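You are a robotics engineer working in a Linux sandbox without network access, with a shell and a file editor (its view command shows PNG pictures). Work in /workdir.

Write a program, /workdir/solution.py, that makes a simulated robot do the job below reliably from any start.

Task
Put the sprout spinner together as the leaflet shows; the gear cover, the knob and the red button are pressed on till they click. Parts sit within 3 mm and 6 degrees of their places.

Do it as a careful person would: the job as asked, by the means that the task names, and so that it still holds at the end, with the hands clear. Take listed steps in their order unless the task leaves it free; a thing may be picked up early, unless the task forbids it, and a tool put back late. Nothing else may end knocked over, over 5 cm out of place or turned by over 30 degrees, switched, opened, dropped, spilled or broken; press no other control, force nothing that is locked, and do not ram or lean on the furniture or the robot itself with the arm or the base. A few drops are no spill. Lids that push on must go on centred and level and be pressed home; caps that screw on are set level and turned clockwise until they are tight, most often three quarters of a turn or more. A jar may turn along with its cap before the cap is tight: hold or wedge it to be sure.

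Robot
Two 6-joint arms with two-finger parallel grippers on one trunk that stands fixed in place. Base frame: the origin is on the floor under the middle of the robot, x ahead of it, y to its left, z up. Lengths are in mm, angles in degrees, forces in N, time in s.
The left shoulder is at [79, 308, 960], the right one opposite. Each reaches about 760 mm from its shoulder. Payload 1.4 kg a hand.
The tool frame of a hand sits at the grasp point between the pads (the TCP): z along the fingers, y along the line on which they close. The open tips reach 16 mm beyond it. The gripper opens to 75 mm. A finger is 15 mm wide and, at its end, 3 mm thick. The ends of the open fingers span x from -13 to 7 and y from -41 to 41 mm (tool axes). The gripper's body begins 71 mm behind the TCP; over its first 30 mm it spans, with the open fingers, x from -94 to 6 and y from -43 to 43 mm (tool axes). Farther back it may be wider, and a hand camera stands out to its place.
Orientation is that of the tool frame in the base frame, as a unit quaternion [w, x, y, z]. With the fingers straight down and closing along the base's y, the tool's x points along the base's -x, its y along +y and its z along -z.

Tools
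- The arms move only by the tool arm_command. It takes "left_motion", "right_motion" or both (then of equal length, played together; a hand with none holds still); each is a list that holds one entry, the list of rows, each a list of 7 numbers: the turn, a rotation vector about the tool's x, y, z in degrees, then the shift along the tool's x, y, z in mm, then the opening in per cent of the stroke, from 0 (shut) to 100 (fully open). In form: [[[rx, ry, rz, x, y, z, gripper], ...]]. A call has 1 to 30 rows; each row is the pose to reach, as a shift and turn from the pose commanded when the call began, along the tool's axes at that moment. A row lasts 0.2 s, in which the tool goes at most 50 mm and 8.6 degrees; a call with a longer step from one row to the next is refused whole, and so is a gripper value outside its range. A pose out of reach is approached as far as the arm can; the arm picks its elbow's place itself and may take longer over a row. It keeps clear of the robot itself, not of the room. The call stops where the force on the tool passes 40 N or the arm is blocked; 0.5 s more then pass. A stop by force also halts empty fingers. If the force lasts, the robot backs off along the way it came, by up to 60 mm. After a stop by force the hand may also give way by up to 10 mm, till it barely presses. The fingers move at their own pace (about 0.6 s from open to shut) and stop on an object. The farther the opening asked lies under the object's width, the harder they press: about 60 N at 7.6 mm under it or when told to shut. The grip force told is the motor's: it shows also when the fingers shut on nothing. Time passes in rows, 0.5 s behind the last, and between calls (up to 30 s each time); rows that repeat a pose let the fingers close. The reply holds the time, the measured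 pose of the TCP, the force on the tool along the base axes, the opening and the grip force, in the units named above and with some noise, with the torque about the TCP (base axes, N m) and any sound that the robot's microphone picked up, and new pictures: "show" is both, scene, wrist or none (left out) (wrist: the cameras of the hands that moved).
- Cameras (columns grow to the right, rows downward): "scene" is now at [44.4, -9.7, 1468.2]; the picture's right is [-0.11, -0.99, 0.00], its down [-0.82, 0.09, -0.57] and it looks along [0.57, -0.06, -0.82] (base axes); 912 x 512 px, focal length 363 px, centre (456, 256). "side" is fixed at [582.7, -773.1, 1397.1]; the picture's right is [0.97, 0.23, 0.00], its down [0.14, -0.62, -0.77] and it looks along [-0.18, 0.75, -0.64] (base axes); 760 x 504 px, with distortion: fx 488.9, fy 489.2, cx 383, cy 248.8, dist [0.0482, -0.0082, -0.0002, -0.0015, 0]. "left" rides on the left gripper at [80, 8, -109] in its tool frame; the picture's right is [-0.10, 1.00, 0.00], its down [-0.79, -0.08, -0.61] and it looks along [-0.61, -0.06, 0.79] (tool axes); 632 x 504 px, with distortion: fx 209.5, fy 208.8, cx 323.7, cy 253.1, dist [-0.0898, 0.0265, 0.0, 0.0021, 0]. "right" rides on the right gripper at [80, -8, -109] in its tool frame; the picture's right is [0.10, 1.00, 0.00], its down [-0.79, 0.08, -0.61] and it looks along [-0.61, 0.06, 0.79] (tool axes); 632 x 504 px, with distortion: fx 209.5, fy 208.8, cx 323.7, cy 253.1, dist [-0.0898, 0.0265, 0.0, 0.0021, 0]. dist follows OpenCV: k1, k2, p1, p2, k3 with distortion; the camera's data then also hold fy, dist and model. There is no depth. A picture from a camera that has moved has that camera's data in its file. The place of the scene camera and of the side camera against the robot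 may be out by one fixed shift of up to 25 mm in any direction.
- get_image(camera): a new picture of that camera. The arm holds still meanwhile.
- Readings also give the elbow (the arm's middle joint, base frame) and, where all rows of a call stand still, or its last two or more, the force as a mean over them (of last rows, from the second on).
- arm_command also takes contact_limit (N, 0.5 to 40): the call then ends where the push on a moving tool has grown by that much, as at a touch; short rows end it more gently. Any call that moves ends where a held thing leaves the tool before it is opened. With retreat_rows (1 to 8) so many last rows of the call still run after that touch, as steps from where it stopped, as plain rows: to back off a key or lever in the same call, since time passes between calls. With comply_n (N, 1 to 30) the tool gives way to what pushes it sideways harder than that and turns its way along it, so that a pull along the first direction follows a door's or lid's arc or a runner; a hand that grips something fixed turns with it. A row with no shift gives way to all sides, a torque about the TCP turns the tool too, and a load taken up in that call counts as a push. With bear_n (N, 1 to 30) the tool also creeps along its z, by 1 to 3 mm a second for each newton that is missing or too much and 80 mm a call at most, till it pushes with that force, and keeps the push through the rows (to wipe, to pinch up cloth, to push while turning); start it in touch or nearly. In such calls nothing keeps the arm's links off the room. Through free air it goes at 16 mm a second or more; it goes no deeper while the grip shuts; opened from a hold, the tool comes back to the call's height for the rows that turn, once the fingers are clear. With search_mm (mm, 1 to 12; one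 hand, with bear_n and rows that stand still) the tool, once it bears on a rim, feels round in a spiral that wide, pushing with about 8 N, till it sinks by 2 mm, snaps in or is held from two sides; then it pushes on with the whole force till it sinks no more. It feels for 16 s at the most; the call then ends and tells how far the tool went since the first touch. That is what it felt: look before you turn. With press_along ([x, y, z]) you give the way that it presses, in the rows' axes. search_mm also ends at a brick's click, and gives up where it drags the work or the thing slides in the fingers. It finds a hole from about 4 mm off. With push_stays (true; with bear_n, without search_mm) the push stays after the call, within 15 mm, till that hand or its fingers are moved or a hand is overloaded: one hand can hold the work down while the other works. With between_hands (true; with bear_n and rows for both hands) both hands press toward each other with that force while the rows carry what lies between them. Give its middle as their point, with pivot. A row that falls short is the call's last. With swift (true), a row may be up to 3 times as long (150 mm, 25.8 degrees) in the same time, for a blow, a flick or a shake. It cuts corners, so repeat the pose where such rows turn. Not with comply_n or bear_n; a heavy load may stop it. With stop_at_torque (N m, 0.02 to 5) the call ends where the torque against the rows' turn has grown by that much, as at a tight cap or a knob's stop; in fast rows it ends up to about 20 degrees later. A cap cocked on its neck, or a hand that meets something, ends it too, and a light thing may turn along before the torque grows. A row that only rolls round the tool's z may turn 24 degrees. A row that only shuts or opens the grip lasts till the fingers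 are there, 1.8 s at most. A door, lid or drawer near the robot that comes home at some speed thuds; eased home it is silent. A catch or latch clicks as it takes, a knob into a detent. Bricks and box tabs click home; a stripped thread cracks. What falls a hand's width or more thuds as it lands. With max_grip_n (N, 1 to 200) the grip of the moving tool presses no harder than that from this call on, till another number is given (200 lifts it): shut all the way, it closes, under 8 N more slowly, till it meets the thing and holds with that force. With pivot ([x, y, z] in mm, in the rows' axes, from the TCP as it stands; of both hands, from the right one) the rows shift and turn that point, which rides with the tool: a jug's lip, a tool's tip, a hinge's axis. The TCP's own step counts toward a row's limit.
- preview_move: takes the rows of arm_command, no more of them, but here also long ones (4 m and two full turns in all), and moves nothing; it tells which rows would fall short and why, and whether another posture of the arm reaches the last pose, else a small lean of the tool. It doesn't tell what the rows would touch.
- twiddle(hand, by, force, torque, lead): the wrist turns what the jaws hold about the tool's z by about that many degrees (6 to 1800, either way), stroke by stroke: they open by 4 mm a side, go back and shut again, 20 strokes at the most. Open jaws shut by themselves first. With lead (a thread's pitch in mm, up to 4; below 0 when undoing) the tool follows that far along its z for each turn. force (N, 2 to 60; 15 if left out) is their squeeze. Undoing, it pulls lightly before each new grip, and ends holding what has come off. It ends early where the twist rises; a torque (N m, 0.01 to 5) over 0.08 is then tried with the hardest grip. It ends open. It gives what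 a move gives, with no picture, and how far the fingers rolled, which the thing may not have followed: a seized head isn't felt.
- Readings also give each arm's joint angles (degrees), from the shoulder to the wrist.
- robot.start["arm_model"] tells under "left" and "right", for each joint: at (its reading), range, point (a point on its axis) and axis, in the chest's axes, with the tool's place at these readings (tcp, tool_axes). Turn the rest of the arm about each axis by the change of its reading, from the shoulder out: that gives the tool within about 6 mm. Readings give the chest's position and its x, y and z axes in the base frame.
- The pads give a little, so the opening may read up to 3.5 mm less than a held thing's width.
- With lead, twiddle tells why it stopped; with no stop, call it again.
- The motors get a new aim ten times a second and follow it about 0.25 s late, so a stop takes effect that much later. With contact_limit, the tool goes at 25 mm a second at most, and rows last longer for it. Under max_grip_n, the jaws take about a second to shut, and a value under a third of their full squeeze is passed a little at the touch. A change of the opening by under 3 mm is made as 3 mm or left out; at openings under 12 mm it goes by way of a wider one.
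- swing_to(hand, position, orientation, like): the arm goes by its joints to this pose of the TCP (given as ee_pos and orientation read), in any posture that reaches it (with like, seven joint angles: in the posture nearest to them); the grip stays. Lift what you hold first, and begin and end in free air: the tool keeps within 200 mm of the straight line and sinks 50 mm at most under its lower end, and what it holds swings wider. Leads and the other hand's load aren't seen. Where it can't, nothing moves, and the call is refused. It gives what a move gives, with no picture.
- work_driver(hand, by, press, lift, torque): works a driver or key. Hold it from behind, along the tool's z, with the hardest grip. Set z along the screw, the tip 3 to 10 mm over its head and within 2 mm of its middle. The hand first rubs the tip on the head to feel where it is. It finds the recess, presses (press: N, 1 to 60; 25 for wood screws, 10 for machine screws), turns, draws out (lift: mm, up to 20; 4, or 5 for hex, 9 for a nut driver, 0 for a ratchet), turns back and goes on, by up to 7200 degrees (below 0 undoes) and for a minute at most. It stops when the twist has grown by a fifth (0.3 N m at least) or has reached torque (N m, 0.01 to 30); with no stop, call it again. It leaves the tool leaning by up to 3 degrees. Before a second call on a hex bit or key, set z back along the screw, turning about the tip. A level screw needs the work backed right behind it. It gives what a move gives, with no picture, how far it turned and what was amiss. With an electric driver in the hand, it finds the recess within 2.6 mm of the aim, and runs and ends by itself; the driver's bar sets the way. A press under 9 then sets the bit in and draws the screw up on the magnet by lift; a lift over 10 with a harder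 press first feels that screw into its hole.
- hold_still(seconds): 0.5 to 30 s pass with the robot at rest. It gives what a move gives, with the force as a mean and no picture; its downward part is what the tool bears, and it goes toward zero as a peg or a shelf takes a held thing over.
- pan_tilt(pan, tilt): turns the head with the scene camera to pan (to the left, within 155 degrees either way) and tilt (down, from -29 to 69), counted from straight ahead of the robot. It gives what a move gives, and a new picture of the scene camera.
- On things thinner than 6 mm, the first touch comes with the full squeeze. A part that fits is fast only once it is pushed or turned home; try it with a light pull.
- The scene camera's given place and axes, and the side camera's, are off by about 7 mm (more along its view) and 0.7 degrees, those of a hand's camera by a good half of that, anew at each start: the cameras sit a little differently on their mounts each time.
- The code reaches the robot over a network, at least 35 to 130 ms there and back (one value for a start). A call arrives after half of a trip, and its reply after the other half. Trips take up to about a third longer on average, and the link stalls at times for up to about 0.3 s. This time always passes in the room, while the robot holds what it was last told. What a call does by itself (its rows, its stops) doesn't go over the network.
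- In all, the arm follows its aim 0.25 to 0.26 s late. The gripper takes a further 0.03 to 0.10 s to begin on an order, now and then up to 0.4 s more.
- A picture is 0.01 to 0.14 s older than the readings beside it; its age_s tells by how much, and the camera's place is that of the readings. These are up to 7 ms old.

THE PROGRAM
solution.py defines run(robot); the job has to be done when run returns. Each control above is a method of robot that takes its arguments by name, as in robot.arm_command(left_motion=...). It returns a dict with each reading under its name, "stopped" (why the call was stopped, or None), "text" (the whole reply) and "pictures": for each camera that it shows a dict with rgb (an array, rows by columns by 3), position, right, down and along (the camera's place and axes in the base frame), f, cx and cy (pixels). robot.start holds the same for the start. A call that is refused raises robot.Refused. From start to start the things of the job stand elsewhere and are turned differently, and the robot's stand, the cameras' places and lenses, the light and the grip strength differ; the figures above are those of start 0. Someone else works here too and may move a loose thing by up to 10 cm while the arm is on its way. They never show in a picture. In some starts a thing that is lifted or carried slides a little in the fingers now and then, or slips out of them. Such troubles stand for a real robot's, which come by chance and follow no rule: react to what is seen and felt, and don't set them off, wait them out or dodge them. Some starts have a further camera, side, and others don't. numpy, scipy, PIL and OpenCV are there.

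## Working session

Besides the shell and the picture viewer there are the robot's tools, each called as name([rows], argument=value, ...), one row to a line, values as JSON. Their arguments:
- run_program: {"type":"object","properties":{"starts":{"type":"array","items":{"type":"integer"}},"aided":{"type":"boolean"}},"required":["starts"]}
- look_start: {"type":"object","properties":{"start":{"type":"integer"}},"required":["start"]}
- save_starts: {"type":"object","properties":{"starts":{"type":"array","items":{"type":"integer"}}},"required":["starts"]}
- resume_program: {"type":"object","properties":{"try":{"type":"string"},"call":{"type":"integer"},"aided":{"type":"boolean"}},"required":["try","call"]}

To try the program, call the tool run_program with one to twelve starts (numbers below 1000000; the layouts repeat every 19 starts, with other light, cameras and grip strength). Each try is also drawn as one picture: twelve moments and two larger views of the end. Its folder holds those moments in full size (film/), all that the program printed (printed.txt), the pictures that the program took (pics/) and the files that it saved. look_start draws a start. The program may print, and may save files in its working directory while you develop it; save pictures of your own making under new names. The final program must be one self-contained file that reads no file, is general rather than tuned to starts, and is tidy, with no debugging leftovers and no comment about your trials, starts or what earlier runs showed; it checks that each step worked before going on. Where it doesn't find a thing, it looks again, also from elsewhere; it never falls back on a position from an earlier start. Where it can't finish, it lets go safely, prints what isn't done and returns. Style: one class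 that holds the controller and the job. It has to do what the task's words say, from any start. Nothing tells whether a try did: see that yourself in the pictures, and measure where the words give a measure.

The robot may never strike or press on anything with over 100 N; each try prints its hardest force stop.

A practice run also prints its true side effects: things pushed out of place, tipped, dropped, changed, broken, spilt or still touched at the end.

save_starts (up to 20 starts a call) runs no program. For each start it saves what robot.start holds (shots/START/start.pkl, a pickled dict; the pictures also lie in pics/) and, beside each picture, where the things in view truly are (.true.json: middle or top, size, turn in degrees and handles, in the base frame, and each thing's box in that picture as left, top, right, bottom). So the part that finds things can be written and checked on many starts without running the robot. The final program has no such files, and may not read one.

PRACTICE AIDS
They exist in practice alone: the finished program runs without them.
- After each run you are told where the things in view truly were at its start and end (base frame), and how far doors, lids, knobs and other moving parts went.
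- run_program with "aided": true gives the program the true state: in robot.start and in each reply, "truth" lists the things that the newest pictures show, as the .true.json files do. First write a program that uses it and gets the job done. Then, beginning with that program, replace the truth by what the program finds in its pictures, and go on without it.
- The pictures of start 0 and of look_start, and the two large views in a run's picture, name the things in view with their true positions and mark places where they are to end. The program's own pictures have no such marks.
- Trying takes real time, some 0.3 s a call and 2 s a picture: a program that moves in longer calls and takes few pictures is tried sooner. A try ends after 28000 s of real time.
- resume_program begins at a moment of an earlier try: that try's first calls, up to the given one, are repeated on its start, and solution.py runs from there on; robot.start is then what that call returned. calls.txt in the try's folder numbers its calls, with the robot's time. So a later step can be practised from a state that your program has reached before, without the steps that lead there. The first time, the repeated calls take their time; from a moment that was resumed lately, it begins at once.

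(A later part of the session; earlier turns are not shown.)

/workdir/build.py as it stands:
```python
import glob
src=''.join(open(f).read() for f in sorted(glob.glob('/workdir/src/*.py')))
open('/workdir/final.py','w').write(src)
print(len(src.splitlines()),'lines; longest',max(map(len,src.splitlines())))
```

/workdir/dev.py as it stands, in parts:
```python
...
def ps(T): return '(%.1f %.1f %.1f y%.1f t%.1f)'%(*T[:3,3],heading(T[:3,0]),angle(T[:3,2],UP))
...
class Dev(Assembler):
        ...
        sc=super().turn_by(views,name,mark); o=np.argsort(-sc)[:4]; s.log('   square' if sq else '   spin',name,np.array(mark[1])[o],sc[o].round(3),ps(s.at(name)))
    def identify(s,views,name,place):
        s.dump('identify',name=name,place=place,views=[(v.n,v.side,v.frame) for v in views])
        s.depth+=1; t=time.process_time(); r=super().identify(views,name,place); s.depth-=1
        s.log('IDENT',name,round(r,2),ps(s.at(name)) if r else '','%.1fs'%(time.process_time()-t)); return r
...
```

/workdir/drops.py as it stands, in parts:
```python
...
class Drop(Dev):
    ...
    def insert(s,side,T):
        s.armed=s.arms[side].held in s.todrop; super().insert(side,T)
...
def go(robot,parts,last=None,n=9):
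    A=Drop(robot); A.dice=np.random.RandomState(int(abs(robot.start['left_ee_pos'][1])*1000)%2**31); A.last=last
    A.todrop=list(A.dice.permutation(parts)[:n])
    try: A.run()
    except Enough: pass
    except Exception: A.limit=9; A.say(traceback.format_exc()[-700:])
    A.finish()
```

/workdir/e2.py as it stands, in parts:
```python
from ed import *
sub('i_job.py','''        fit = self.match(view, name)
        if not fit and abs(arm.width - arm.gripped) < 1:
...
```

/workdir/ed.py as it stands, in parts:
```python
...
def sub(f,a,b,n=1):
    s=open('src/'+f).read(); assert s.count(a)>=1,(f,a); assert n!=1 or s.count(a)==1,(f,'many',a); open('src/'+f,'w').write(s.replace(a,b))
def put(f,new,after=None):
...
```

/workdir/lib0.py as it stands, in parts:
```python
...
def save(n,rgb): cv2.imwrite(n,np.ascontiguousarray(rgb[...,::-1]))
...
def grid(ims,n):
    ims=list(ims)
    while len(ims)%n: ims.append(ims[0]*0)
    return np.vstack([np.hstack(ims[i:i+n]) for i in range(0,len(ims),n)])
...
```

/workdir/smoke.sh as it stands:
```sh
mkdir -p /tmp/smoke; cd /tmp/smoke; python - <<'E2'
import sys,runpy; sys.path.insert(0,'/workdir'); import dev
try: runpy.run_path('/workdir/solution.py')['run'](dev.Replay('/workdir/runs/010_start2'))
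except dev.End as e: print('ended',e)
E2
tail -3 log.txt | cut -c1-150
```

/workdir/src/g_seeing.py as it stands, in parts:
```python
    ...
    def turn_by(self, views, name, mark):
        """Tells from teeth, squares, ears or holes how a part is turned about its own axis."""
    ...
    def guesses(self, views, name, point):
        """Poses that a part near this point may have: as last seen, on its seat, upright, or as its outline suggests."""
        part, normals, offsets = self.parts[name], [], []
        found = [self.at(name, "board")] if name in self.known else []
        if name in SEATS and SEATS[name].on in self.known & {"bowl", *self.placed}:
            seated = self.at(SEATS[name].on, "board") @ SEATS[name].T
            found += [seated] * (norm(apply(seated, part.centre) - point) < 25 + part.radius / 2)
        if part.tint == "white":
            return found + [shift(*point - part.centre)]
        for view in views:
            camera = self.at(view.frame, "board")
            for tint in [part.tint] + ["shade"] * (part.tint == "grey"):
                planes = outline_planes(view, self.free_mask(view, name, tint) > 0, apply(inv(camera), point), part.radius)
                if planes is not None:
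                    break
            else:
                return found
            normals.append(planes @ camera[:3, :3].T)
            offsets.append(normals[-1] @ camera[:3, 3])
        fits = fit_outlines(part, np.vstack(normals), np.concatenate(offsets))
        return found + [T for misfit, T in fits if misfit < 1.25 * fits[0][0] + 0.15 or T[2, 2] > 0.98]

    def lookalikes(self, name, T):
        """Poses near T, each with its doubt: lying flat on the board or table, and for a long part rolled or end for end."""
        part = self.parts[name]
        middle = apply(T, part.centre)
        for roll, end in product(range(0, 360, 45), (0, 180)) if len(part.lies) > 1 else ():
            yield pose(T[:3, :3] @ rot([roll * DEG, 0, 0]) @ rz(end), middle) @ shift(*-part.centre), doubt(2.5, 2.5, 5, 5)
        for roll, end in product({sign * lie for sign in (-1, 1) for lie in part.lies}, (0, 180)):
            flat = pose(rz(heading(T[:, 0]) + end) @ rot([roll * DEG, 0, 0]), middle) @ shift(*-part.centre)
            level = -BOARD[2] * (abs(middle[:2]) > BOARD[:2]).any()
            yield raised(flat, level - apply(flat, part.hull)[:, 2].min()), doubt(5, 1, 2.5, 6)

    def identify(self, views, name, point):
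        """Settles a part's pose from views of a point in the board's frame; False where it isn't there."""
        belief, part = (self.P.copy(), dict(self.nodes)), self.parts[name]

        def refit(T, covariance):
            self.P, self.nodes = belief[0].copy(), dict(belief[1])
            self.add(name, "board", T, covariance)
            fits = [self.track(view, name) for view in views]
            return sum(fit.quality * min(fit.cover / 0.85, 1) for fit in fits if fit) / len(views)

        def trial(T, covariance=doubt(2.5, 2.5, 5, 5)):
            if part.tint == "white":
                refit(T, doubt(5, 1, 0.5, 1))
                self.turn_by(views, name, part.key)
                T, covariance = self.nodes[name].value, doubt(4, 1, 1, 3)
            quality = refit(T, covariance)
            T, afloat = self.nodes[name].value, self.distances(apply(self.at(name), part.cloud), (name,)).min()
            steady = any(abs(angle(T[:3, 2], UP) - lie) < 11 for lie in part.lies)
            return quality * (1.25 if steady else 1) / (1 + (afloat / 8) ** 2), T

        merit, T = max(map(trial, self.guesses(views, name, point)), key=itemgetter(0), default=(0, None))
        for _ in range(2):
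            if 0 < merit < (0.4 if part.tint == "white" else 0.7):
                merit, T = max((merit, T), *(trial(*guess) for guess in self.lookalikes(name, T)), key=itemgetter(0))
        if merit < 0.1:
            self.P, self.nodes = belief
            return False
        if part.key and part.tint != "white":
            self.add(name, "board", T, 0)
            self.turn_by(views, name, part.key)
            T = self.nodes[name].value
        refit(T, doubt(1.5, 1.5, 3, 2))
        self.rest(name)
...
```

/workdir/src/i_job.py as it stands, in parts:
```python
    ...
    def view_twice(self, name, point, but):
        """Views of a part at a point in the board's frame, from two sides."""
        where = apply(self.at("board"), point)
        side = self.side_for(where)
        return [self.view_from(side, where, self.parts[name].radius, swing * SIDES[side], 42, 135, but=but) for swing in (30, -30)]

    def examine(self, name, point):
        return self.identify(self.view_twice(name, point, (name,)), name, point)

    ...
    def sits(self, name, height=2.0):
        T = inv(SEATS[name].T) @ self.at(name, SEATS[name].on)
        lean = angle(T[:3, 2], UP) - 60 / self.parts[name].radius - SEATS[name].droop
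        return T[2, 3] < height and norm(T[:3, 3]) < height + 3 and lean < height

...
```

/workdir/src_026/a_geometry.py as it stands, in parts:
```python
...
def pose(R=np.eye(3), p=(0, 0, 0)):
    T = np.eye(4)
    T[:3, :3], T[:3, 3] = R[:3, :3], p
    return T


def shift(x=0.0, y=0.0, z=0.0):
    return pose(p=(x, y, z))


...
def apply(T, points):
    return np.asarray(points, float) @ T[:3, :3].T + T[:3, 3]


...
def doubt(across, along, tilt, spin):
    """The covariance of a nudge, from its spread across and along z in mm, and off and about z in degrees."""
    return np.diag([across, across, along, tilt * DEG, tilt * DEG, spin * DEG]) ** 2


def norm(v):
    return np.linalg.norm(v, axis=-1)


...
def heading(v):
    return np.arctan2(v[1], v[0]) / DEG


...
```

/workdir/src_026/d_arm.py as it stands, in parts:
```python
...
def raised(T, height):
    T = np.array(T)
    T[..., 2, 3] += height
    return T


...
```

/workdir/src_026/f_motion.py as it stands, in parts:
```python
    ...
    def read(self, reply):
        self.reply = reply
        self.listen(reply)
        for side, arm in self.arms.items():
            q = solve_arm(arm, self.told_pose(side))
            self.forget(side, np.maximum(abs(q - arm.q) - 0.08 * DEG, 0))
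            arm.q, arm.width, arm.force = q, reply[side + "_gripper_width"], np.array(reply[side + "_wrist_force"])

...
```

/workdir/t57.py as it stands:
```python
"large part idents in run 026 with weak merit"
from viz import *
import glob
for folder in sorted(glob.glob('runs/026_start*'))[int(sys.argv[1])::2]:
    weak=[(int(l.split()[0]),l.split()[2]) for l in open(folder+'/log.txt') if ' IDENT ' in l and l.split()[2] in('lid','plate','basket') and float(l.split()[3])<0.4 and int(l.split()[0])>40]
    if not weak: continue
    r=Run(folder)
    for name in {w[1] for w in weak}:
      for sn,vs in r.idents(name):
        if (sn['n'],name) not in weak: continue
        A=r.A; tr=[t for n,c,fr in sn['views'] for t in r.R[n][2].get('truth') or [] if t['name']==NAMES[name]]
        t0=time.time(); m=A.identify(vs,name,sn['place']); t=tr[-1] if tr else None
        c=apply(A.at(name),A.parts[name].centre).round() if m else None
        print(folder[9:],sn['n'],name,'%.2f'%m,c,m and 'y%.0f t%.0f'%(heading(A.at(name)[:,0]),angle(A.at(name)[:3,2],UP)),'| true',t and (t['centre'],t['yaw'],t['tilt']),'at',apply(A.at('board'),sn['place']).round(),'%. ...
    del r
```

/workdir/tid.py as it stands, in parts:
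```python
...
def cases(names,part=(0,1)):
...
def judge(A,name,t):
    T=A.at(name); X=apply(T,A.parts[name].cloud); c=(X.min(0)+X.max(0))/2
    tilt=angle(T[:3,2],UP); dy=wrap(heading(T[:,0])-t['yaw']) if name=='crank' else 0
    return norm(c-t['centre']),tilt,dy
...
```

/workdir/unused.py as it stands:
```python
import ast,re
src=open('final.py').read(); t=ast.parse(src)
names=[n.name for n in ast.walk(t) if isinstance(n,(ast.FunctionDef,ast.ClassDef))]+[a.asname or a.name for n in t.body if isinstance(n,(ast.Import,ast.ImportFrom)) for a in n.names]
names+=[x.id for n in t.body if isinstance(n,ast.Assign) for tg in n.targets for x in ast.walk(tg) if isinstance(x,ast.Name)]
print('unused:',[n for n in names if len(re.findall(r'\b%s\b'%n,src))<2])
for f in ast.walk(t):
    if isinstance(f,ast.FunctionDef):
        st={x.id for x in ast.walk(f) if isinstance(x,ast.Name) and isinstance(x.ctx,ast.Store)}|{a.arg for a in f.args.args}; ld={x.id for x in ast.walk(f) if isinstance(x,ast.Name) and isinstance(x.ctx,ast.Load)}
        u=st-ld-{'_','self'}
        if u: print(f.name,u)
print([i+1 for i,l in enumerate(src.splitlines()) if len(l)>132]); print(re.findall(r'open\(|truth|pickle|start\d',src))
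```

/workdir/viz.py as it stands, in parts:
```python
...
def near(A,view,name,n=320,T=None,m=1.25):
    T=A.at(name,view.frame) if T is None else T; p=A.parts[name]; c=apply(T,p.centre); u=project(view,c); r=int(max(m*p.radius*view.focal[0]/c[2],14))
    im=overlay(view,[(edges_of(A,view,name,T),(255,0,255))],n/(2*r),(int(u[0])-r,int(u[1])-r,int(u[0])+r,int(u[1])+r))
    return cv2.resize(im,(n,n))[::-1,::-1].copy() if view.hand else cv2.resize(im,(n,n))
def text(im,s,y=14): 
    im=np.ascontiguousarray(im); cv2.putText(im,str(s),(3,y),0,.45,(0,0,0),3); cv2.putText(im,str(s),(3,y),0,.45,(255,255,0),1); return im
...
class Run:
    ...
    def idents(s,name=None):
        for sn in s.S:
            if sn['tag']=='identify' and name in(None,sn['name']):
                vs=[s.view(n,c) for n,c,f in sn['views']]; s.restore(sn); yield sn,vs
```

```bash
cd /workdir; python - <<'E'
from ed import *
sub('g_seeing.py','''            found += [seated] * (norm(apply(seated, part.centre) - point) < 25 + part.radius / 2)
''','''            if norm(apply(seated, part.centre) - point) < 25 + part.radius / 2:
                found.append(seated)
''')
E
(python t57.py 0 > a.out 2>&1; python t57.py 1 > b.out 2>&1); cat a.out b.out
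cat > t58.py <<'E'
"false lid on the bowl?"
from viz import *
import glob
for s in (1,16,18):
    r=Run('runs/026_start%d'%s)
    for sn,vs in r.idents('plate'):
        A=r.A
        if len(vs)!=2 or norm((apply(A.at('board'),sn['place'])-A.at('bowl')[:3,3])[:2])>30: continue
        A.identify(vs,'plate',sn['place']); A.placed.append('plate'); A.known.discard('lid')
        p=apply(A.at('bowl','board'),(0,0,83)); m=A.identify(vs,'lid',p); print(s,sn['n'],m,m and ps(A.at('lid','bowl')),m and A.sits('lid'))
    del r
E
python t58.py
```

```text
start1 132 lid 0.00 None False | true ([527.0, -171.0, 772.0], -32.0, 6) at [ 499. -103.  841.] 3s
start1 136 lid 0.27 [ 516. -176.  772.] y-33 t4 | true ([527.0, -171.0, 772.0], -32.0, 6) at [ 525. -185.  766.] 7s
start16 175 lid 0.30 [ 546. -195.  766.] y-12 t3 | true ([538.0, -191.0, 777.0], -10.0, 11) at [ 547. -189.  785.] 8s
start2 192 lid 0.00 None False | true ([491.0, -169.0, 763.0], -68.0, 0) at [ 516. -140.  838.] 8s
start5 203 lid 0.35 [447.  -8. 855.] y-60 t8 | true ([463.0, -6.0, 850.0], -60.0, 9) at [448.  -6. 855.] 9s
start9 173 lid 0.35 [450.  -7. 852.] y-60 t8 | true ([444.0, -5.0, 850.0], -60.0, 9) at [452.  -4. 853.] 8s
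start14 91 plate 0.66 [510.  72. 826.] y-5 t7 | true ([514.0, 71.0, 823.0], -137.0, 8) at [510. 105. 845.] 1s
start14 106 plate 0.40 [510.  71. 825.] y-75 t7 | true ([514.0, 71.0, 823.0], -137.0, 8) at [508.  93. 840.] 1s
start14 122 plate 0.67 [510.  72. 825.] y-5 t8 | true ([514.0, 71.0, 823.0], -137.0, 8) at [511.  92. 837.] 1s
start14 126 plate 0.64 [510.  72. 825.] y-1 t8 | true ([514.0, 71.0, 823.0], -137.0, 8) at [547.  79. 767.] 1s
start14 130 plate 0.00 None False | true ([514.0, 71.0, 823.0], -137.0, 8) at [571.  88. 832.] 1s
start14 132 plate 0.00 None False | true ([514.0, 71.0, 823.0], -137.0, 8) at [625.  97. 767.] 1s
start14 135 plate 0.00 None False | true ([514.0, 71.0, 823.0], -137.0, 8) at [293. 172. 767.] 0s
start14 144 plate 0.00 None False | true ([514.0, 71.0, 823.0], -137.0, 8) at [ 294. -183.  767.] 0s
start14 149 plate 0.64 [511.  72. 825.] y18 t8 | true ([514.0, 71.0, 823.0], -137.0, 8) at [547.  80. 767.] 1s
start14 153 plate 0.00 None False | true ([514.0, 71.0, 823.0], -137.0, 8) at [562. 104. 836.] 1s
start14 155 plate 0.00 None False | true ([514.0, 71.0, 823.0], -137.0, 8) at [619. 116. 767.] 1s
start14 158 plate 0.00 None False | true ([514.0, 71.0, 823.0], -137.0, 8) at [293. 173. 767.] 0s
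start14 162 plate 0.00 None False | true ([514.0, 71.0, 823.0], -137.0, 8) at [ 295. -183.  767.] 0s
start14 172 plate 0.64 [511.  72. 825.] y2 t8 | true ([514.0, 71.0, 823.0], -137.0, 8) at [548.  80. 767.] 1s
start14 176 plate 0.00 None False | true ([514.0, 71.0, 823.0], -137.0, 8) at [561. 108. 836.] 1s
start14 178 plate 0.00 None False | true ([514.0, 71.0, 823.0], -137.0, 8) at [617. 120. 767.] 0s
start14 181 plate 0.00 None False | true ([514.0, 71.0, 823.0], -137.0, 8) at [293. 175. 767.] 0s
start14 185 plate 0.00 None False | true ([514.0, 71.0, 823.0], -137.0, 8) at [ 295. -181.  767.] 0s
start18 174 lid 0.90 [ 511. -182.  767.] y-58 t0 | true ([523.0, -180.0, 763.0], -58.0, 0) at [ 511. -180.  778.] 5s
start18 208 lid 0.00 None False | true ([515.0, -165.0, 763.0], -66.0, 0) at [ 543. -195.  818.] 8s
start7 116 plate 0.83 [522. 117. 765.] y10 t0 | true ([529.0, 113.0, 765.0], 12.0, 0) at [480.  73. 839.] 1s
1 109 False False False
16 123 0.20059797455943448 (-0.3 -0.2 76.0 y-175.3 t1.0) True
18 150 0.16413584937160466 (-0.3 0.7 75.8 y-75.2 t1.5) True
```

```bash
cd /workdir; python - <<'E'
from ed import *
put('g_seeing.py','''
    def lookalikes(self, name, T):
        """Poses near T, each with its doubt: lying flat, for a wide part tilted, and for a long one rolled or end for end."""
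        part = self.parts[name]
        middle = apply(T, part.centre)
        for way in range(0, 360, 60) if part.radius > 55 else ():
            yield pose(rot(rz(way)[:, 0] * 5 * DEG) @ T[:3, :3], middle) @ shift(*-part.centre), doubt(5, 5, 3, 3)
        for roll, end in product(range(0, 360, 45), (0, 180)) if len(part.lies) > 1 else ():
            yield pose(T[:3, :3] @ rot([roll * DEG, 0, 0]) @ rz(end), middle) @ shift(*-part.centre), doubt(2.5, 2.5, 5, 5)
        for roll, end in product({sign * lie for sign in (-1, 1) for lie in part.lies}, (0, 180)):
            flat = pose(rz(heading(T[:, 0]) + end) @ rot([roll * DEG, 0, 0]), middle) @ shift(*-part.centre)
            level = -BOARD[2] * (abs(middle[:2]) > BOARD[:2]).any()
            yield raised(flat, level - apply(flat, part.hull)[:, 2].min()), doubt(5, 1, 2.5, 6)
''')
sub('g_seeing.py','''        def trial(T, covariance=doubt(2.5, 2.5, 5, 5)):
            if part.tint == "white":
                refit(T, doubt(5, 1, 0.5, 1))
                self.turn_by(views, name, part.key)
                T, covariance = self.nodes[name].value, doubt(4, 1, 1, 3)
            quality = refit(T, covariance)
''','''        def turned(T):
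            if part.tint != "white":
                return T, doubt(2.5, 2.5, 5, 5)
            refit(T, doubt(5, 1, 0.5, 1))
            self.turn_by(views, name, part.key)
            return self.nodes[name].value, doubt(4, 1, 1, 3)

        def trial(T, covariance):
            quality = refit(T, covariance)
''')
sub('g_seeing.py','''        merit, T = max(map(trial, self.guesses(views, name, point)), key=itemgetter(0), default=(0, None))
''','''        merit, T = max((trial(*turned(T)) for T in self.guesses(views, name, point)), key=itemgetter(0), default=(0, None))
''')
sub('g_seeing.py','''(0.4 if part.tint == "white" else 0.7):''','''(0.5 if part.tint == "white" else 0.7):''')
E
(python t57.py 0 > a.out 2>&1; python t57.py 1 > b.out 2>&1); cat a.out b.out | grep -v "plate 0.00"; python t58.py
```

```text
start1 132 lid 0.00 None False | true ([527.0, -171.0, 772.0], -32.0, 6) at [ 499. -103.  841.] 3s
start1 136 lid 0.63 [ 516. -176.  775.] y-33 t6 | true ([527.0, -171.0, 772.0], -32.0, 6) at [ 525. -185.  766.] 2s
start16 175 lid 0.84 [ 545. -194.  777.] y-10 t10 | true ([538.0, -191.0, 777.0], -10.0, 11) at [ 547. -189.  785.] 3s
start2 192 lid 0.00 None False | true ([491.0, -169.0, 763.0], -68.0, 0) at [ 516. -140.  838.] 4s
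start5 203 lid 0.79 [447.  -8. 855.] y-60 t8 | true ([463.0, -6.0, 850.0], -60.0, 9) at [448.  -6. 855.] 5s
start9 173 lid 0.72 [450.  -7. 852.] y-60 t8 | true ([444.0, -5.0, 850.0], -60.0, 9) at [452.  -4. 853.] 6s
start14 91 plate 0.67 [510.  71. 826.] y-6 t7 | true ([514.0, 71.0, 823.0], -137.0, 8) at [510. 105. 845.] 2s
start14 106 plate 0.70 [510.  72. 825.] y-73 t8 | true ([514.0, 71.0, 823.0], -137.0, 8) at [508.  93. 840.] 3s
start14 122 plate 0.69 [510.  72. 825.] y-5 t8 | true ([514.0, 71.0, 823.0], -137.0, 8) at [511.  92. 837.] 3s
start14 126 plate 0.64 [510.  72. 825.] y-1 t8 | true ([514.0, 71.0, 823.0], -137.0, 8) at [547.  79. 767.] 2s
start14 149 plate 0.65 [511.  72. 825.] y17 t8 | true ([514.0, 71.0, 823.0], -137.0, 8) at [547.  80. 767.] 2s
start14 172 plate 0.65 [511.  72. 825.] y2 t8 | true ([514.0, 71.0, 823.0], -137.0, 8) at [548.  80. 767.] 2s
start14 176 plate 0.23 [525.  87. 818.] y-122 t163 | true ([514.0, 71.0, 823.0], -137.0, 8) at [561. 108. 836.] 2s
start18 174 lid 0.90 [ 511. -182.  767.] y-58 t0 | true ([523.0, -180.0, 763.0], -58.0, 0) at [ 511. -180.  778.] 3s
start18 208 lid 0.17 [ 552. -162.  765.] y-99 t0 | true ([515.0, -165.0, 763.0], -66.0, 0) at [ 543. -195.  818.] 5s
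start7 116 plate 0.83 [522. 117. 765.] y10 t0 | true ([529.0, 113.0, 765.0], 12.0, 0) at [480.  73. 839.] 1s
1 109 False False False
16 123 0.20059797455943448 (-0.3 -0.2 76.0 y-175.3 t1.0) True
18 150 0.16413584937160466 (-0.3 0.7 75.8 y-75.2 t1.5) True
```

```bash
cd /workdir; for p in bowl basket plate lid; do echo -n "$p late: "; cat runs/02[2456]_start*/log.txt | awk -v p=$p '$2=="IDENT" && $3==p && $1>22 && $4>0 {print $4}' | sort -n | head -14 | tr '\n' ' '; echo;  echo -n "$p early: "; cat runs/02[2456]_start*/log.txt | awk -v p=$p '$2=="IDENT" && $3==p && $1<=22 {print $4}' | sort -n | head -14 | tr '\n' ' '; echo; done; for p in "small gear" "large gear" "gear cover"; do echo -n "$p: "; cat runs/02[2456]_start*/log.txt | grep "IDENT $p" | awk '$1>22 && $5>0 {print $5}' | sort -n | head -10 | tr '\n' ' '; echo; done; for p in crank knob button; do echo -n "$p: "; cat runs/02[2456]_start*/log.txt | grep "IDENT $p" | awk '$1>22 && $4>0 {print $4}' | sort -n | head -10 | tr '\n' ' '; echo; done
```

```text
bowl late: 0.56 0.56 0.57 0.59 0.62 0.62 0.63 0.64 0.64 0.65 0.65 0.65 0.65 0.65 
bowl early: 0 0.51 0.51 0.53 0.54 0.54 0.55 0.56 0.56 0.57 0.58 0.58 0.59 0.59 
basket late: 0.47 0.51 0.51 0.52 0.52 0.53 0.54 0.55 0.55 0.55 0.56 0.56 0.56 0.57 
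basket early: 0.17 0.25 0.28 0.32 0.38 0.4 0.4 0.46 0.47 0.48 0.48 0.48 0.49 0.49 
plate late: 0.11 0.15 0.55 0.56 0.57 0.58 0.6 0.66 0.68 0.68 0.71 0.72 0.75 0.75 
plate early: 0.38 0.39 0.44 0.51 0.53 0.54 0.54 0.55 0.66 0.68 0.8 0.8 0.8 0.81 
lid late: 0.23 0.27 0.27 0.29 0.35 0.35 0.49 0.76 0.77 0.77 0.77 0.79 0.79 0.8 
lid early: 0.67 0.69 0.7 0.74 0.76 0.76 0.77 0.78 0.79 0.8 0.8 0.81 0.81 0.82 
small gear: 0.4 0.45 0.5 0.5 0.51 0.51 0.51 0.51 0.52 0.52 
large gear: 0.12 0.32 0.41 0.43 0.45 0.45 0.45 0.46 0.48 0.48 
gear cover: 0.58 0.64 0.67 0.68 0.68 0.68 0.7 0.71 0.71 0.71 
crank: 0.21 0.23 0.32 0.33 0.34 0.38 0.55 0.73 0.79 0.81 
knob: 0.87 0.97 0.98 0.98 0.99 0.99 0.99 1.0 1.02 1.02 
button: 0.73 0.81 0.83 0.83 0.84 0.94 0.94 0.96 0.97 0.98 
```

```bash
cd /workdir; python - <<'E'
from ed import *
sub('g_seeing.py','''    def identify(self, views, name, point):
        """Settles a part's pose from views of a point in the board's frame; False where it isn't there."""''','''    def identify(self, views, name, point, least=0.1):
        """Settles a part's pose from views of a point in the board's frame; False where no pose has the least merit."""''')
sub('g_seeing.py','if merit < 0.1:','if merit < least:')
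sub('i_job.py','''self.identify(self.view_twice(name, point, (name,)), name, point)''','''self.identify(self.view_twice(name, point, (name,)), name, point, 0.28 if name in LARGE else 0.1)''')
s=open('dev.py').read()
s=s.replace("def identify(s,views,name,place):","def identify(s,views,name,place,*a):").replace("r=super().identify(views,name,place);","r=super().identify(views,name,place,*a);")
open('dev.py','w').write(s)
E
(python tid.py plate,gear_cover > a.out 2>&1 &  python tid.py crank,knob,button,small_gear,large_gear > b.out 2>&1; wait); cat a.out b.out
```

```text
019_start37 229 gear cover BAD m 0.44 d 51 tilt 0/0 dyaw 0
019_start38 327 gear cover BAD m 0.34 d 39 tilt 0/0 dyaw 0
019_start38 330 gear cover BAD m 0.33 d 24 tilt 0/0 dyaw 0
019_start38 390 gear cover BAD m 0.42 d 23 tilt 0/0 dyaw 0
185 found; merit pct [0.6  0.71 0.78] 154s
019_start25 183 small gear ok m 0.25 d 5 tilt 0/0 dyaw 0
019_start25 209 small gear ok m 0.29 d 5 tilt 0/0 dyaw 0
019_start25 233 small gear ok m 0.23 d 4 tilt 0/0 dyaw 0
019_start25 259 small gear ok m 0.28 d 5 tilt 0/0 dyaw 0
019_start25 283 small gear ok m 0.30 d 5 tilt 0/0 dyaw 0
021_start40 155 small gear ok m 0.30 d 6 tilt 0/0 dyaw 0
021_start55 310 crank ok m 0.58 d 6 tilt 118/119 dyaw -0
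021_start55 323 crank ok m 0.30 d 5 tilt 117/119 dyaw -9
021_start55 337 crank ok m 0.31 d 4 tilt 119/119 dyaw 6
021_start55 352 crank ok m 0.52 d 3 tilt 90/90 dyaw -1
021_start56 343 knob ok m 0.81 d 13 tilt 81/79 dyaw 0
022_start74 342 crank ok m 0.35 d 5 tilt 116/119 dyaw -9
022_start74 357 crank ok m 0.48 d 5 tilt 119/119 dyaw -1
022_start74 493 crank BAD m 0.12 d 771 tilt 121/167 dyaw 80
022_start75 318 knob ok m 0.87 d 12 tilt 80/79 dyaw 0
219 found; merit pct [0.35 0.52 0.58] 278s
```

```bash
cd /workdir; cat core.py; cat > t59.py <<'E'
from tid import *
import glob
ims=[]
g=glob.glob
glob.glob=lambda p:[f for f in g(p) if '019_start37' in f or '019_start38' in f]
for tag,sn,vs,A,t in cases(['gear cover']):
    m=A.identify(vs,'gear cover',sn['place'])
    if m and t:
        d=judge(A,'gear cover',t)[0]
        print(tag,sn['n'],'%.2f'%m,round(d),ps(A.at('gear cover')),t['centre'],t['yaw'],ps(A.at('board')))
        if d>22: ims+=[text(near(A,v,'gear cover',260,m=2),sn['n']) for v in vs]
save('v/a.png',grid(ims,4))
E
python t59.py
```

```text
import glob
_src=''.join(open(_f).read() for _f in sorted(glob.glob('/workdir/src/*.py')))
import linecache; linecache.cache['all.py']=(len(_src),None,_src.splitlines(True),'all.py')
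exec(compile(_src,'all.py','exec'))
np.set_printoptions(suppress=True,linewidth=200,precision=2)
019_start37 229 0.44 51 (406.5 219.3 758.6 y17.1 t0.1) [449.0, 191.0, 763.0] 15.0 (465.4 46.5 758.8 y0.0 t0.0)
019_start37 233 0.75 11 (439.5 188.3 758.6 y14.3 t0.1) [449.0, 191.0, 763.0] 15.0 (465.3 46.5 758.8 y0.0 t0.0)
019_start37 256 0.85 11 (440.1 200.9 758.5 y90.1 t0.1) [450.0, 203.0, 763.0] 90.0 (465.4 46.6 758.7 y0.0 t0.0)
019_start37 295 0.82 11 (452.1 203.8 758.6 y-148.9 t0.2) [462.0, 206.0, 763.0] -149.0 (465.5 46.4 758.7 y0.0 t0.0)
019_start37 329 0.86 11 (452.2 203.7 758.6 y120.6 t0.1) [462.0, 206.0, 763.0] 121.0 (465.6 46.3 758.7 y0.0 t0.0)
019_start37 364 0.82 11 (452.1 203.2 758.5 y121.1 t0.2) [462.0, 206.0, 763.0] 121.0 (465.6 46.2 758.6 y0.0 t0.0)
019_start37 409 0.85 10 (452.5 203.8 758.4 y120.9 t0.1) [462.0, 206.0, 763.0] 121.0 (465.7 46.3 758.5 y0.0 t0.0)
019_start37 452 0.84 11 (452.4 203.6 758.4 y120.8 t0.2) [463.0, 206.0, 763.0] 121.0 (465.8 46.1 758.5 y0.0 t0.0)
019_start37 497 0.87 11 (464.8 204.1 758.3 y120.9 t0.0) [475.0, 206.0, 763.0] 121.0 (465.8 45.9 758.4 y-0.0 t0.0)
019_start37 514 0.87 11 (464.3 199.0 758.2 y-89.8 t0.0) [474.0, 202.0, 763.0] -90.0 (465.8 45.9 758.3 y-0.0 t0.0)
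019_start37 530 0.81 10 (464.6 201.3 758.2 y90.1 t0.1) [474.0, 204.0, 763.0] 90.0 (465.8 46.0 758.3 y0.0 t0.0)
019_start37 565 0.84 10 (451.4 203.7 758.2 y-149.2 t0.2) [461.0, 206.0, 763.0] -149.0 (465.8 45.9 758.3 y0.0 t0.0)
019_start37 598 0.85 10 (453.6 203.1 758.2 y120.7 t0.1) [463.0, 206.0, 763.0] 121.0 (465.9 45.9 758.3 y-0.0 t0.0)
019_start38 264 0.71 1 (450.6 188.9 756.1 y103.4 t0.3) [451.0, 188.0, 763.0] 103.0 (573.2 -29.4 756.5 y0.2 t0.0)
019_start38 285 0.84 2 (510.7 211.1 756.2 y-89.5 t0.0) [512.0, 210.0, 763.0] -90.0 (573.1 -29.3 756.4 y0.2 t0.0)
019_start38 327 0.34 39 (520.3 199.9 756.1 y-35.5 t0.1) [549.0, 173.0, 763.0] -39.0 (573.0 -29.3 756.1 y0.2 t0.0)
019_start38 330 0.33 24 (592.6 194.0 756.0 y-47.1 t0.0) [609.0, 177.0, 763.0] -40.0 (573.0 -29.2 756.1 y0.2 t0.0)
019_start38 333 0.50 18 (673.2 181.9 755.8 y-49.7 t0.1) [685.0, 168.0, 763.0] -46.0 (573.0 -29.2 755.9 y0.2 t0.0)
019_start38 336 0.68 3 (683.1 170.5 755.5 y-45.8 t0.0) [685.0, 168.0, 763.0] -46.0 (573.0 -29.0 755.8 y0.3 t0.0)
019_start38 390 0.42 23 (452.7 189.1 755.4 y-54.4 t0.0) [433.0, 178.0, 763.0] -71.0 (572.9 -29.2 755.4 y0.2 t0.0)
```

View /workdir/v/a.png

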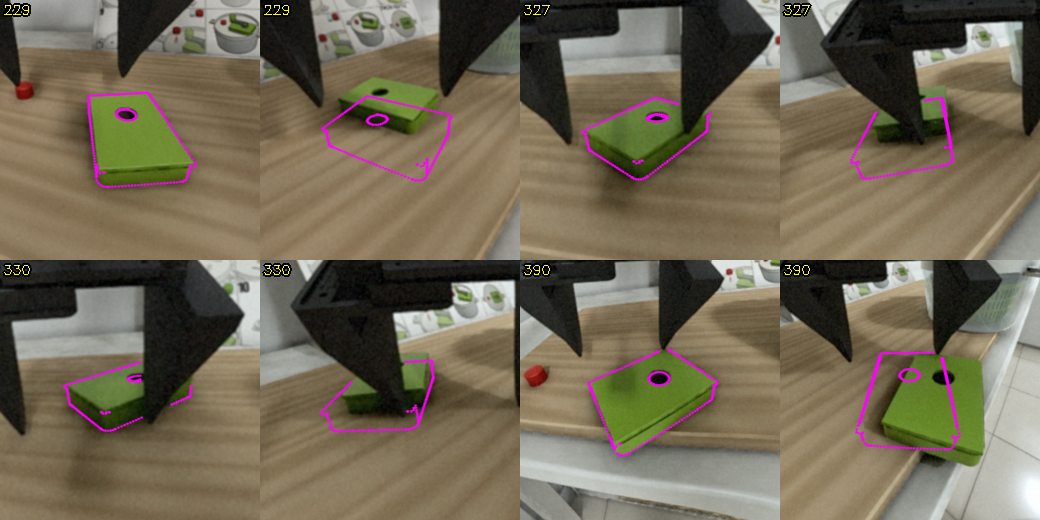

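```bash
cd /workdir; python build.py; python unused.py; cat > solution.py <<'E'
import sys; sys.path.insert(0,'/workdir')
import drops
def run(robot): drops.go(robot,['small gear','large gear','gear cover','crank','knob','button'],None,n=3)
E
bash smoke.sh
```

```text
2102 lines; longest 132
unused: ['__init__']
[]
[]
ended 15 swing_to
 12    spin bowl [-90 -86 -82  86] [0.15 0.14 0.13 0.12] (530.9 -28.2 757.4 y-90.0 t0.3)
 12 IDENT bowl 0.65 (531.5 -27.9 756.6 y-89.5 t0.1) 2.6s
 12 IDENT crank 0.9 (381.8 -348.3 756.2 y170.4 t0.0) 3.2s
```

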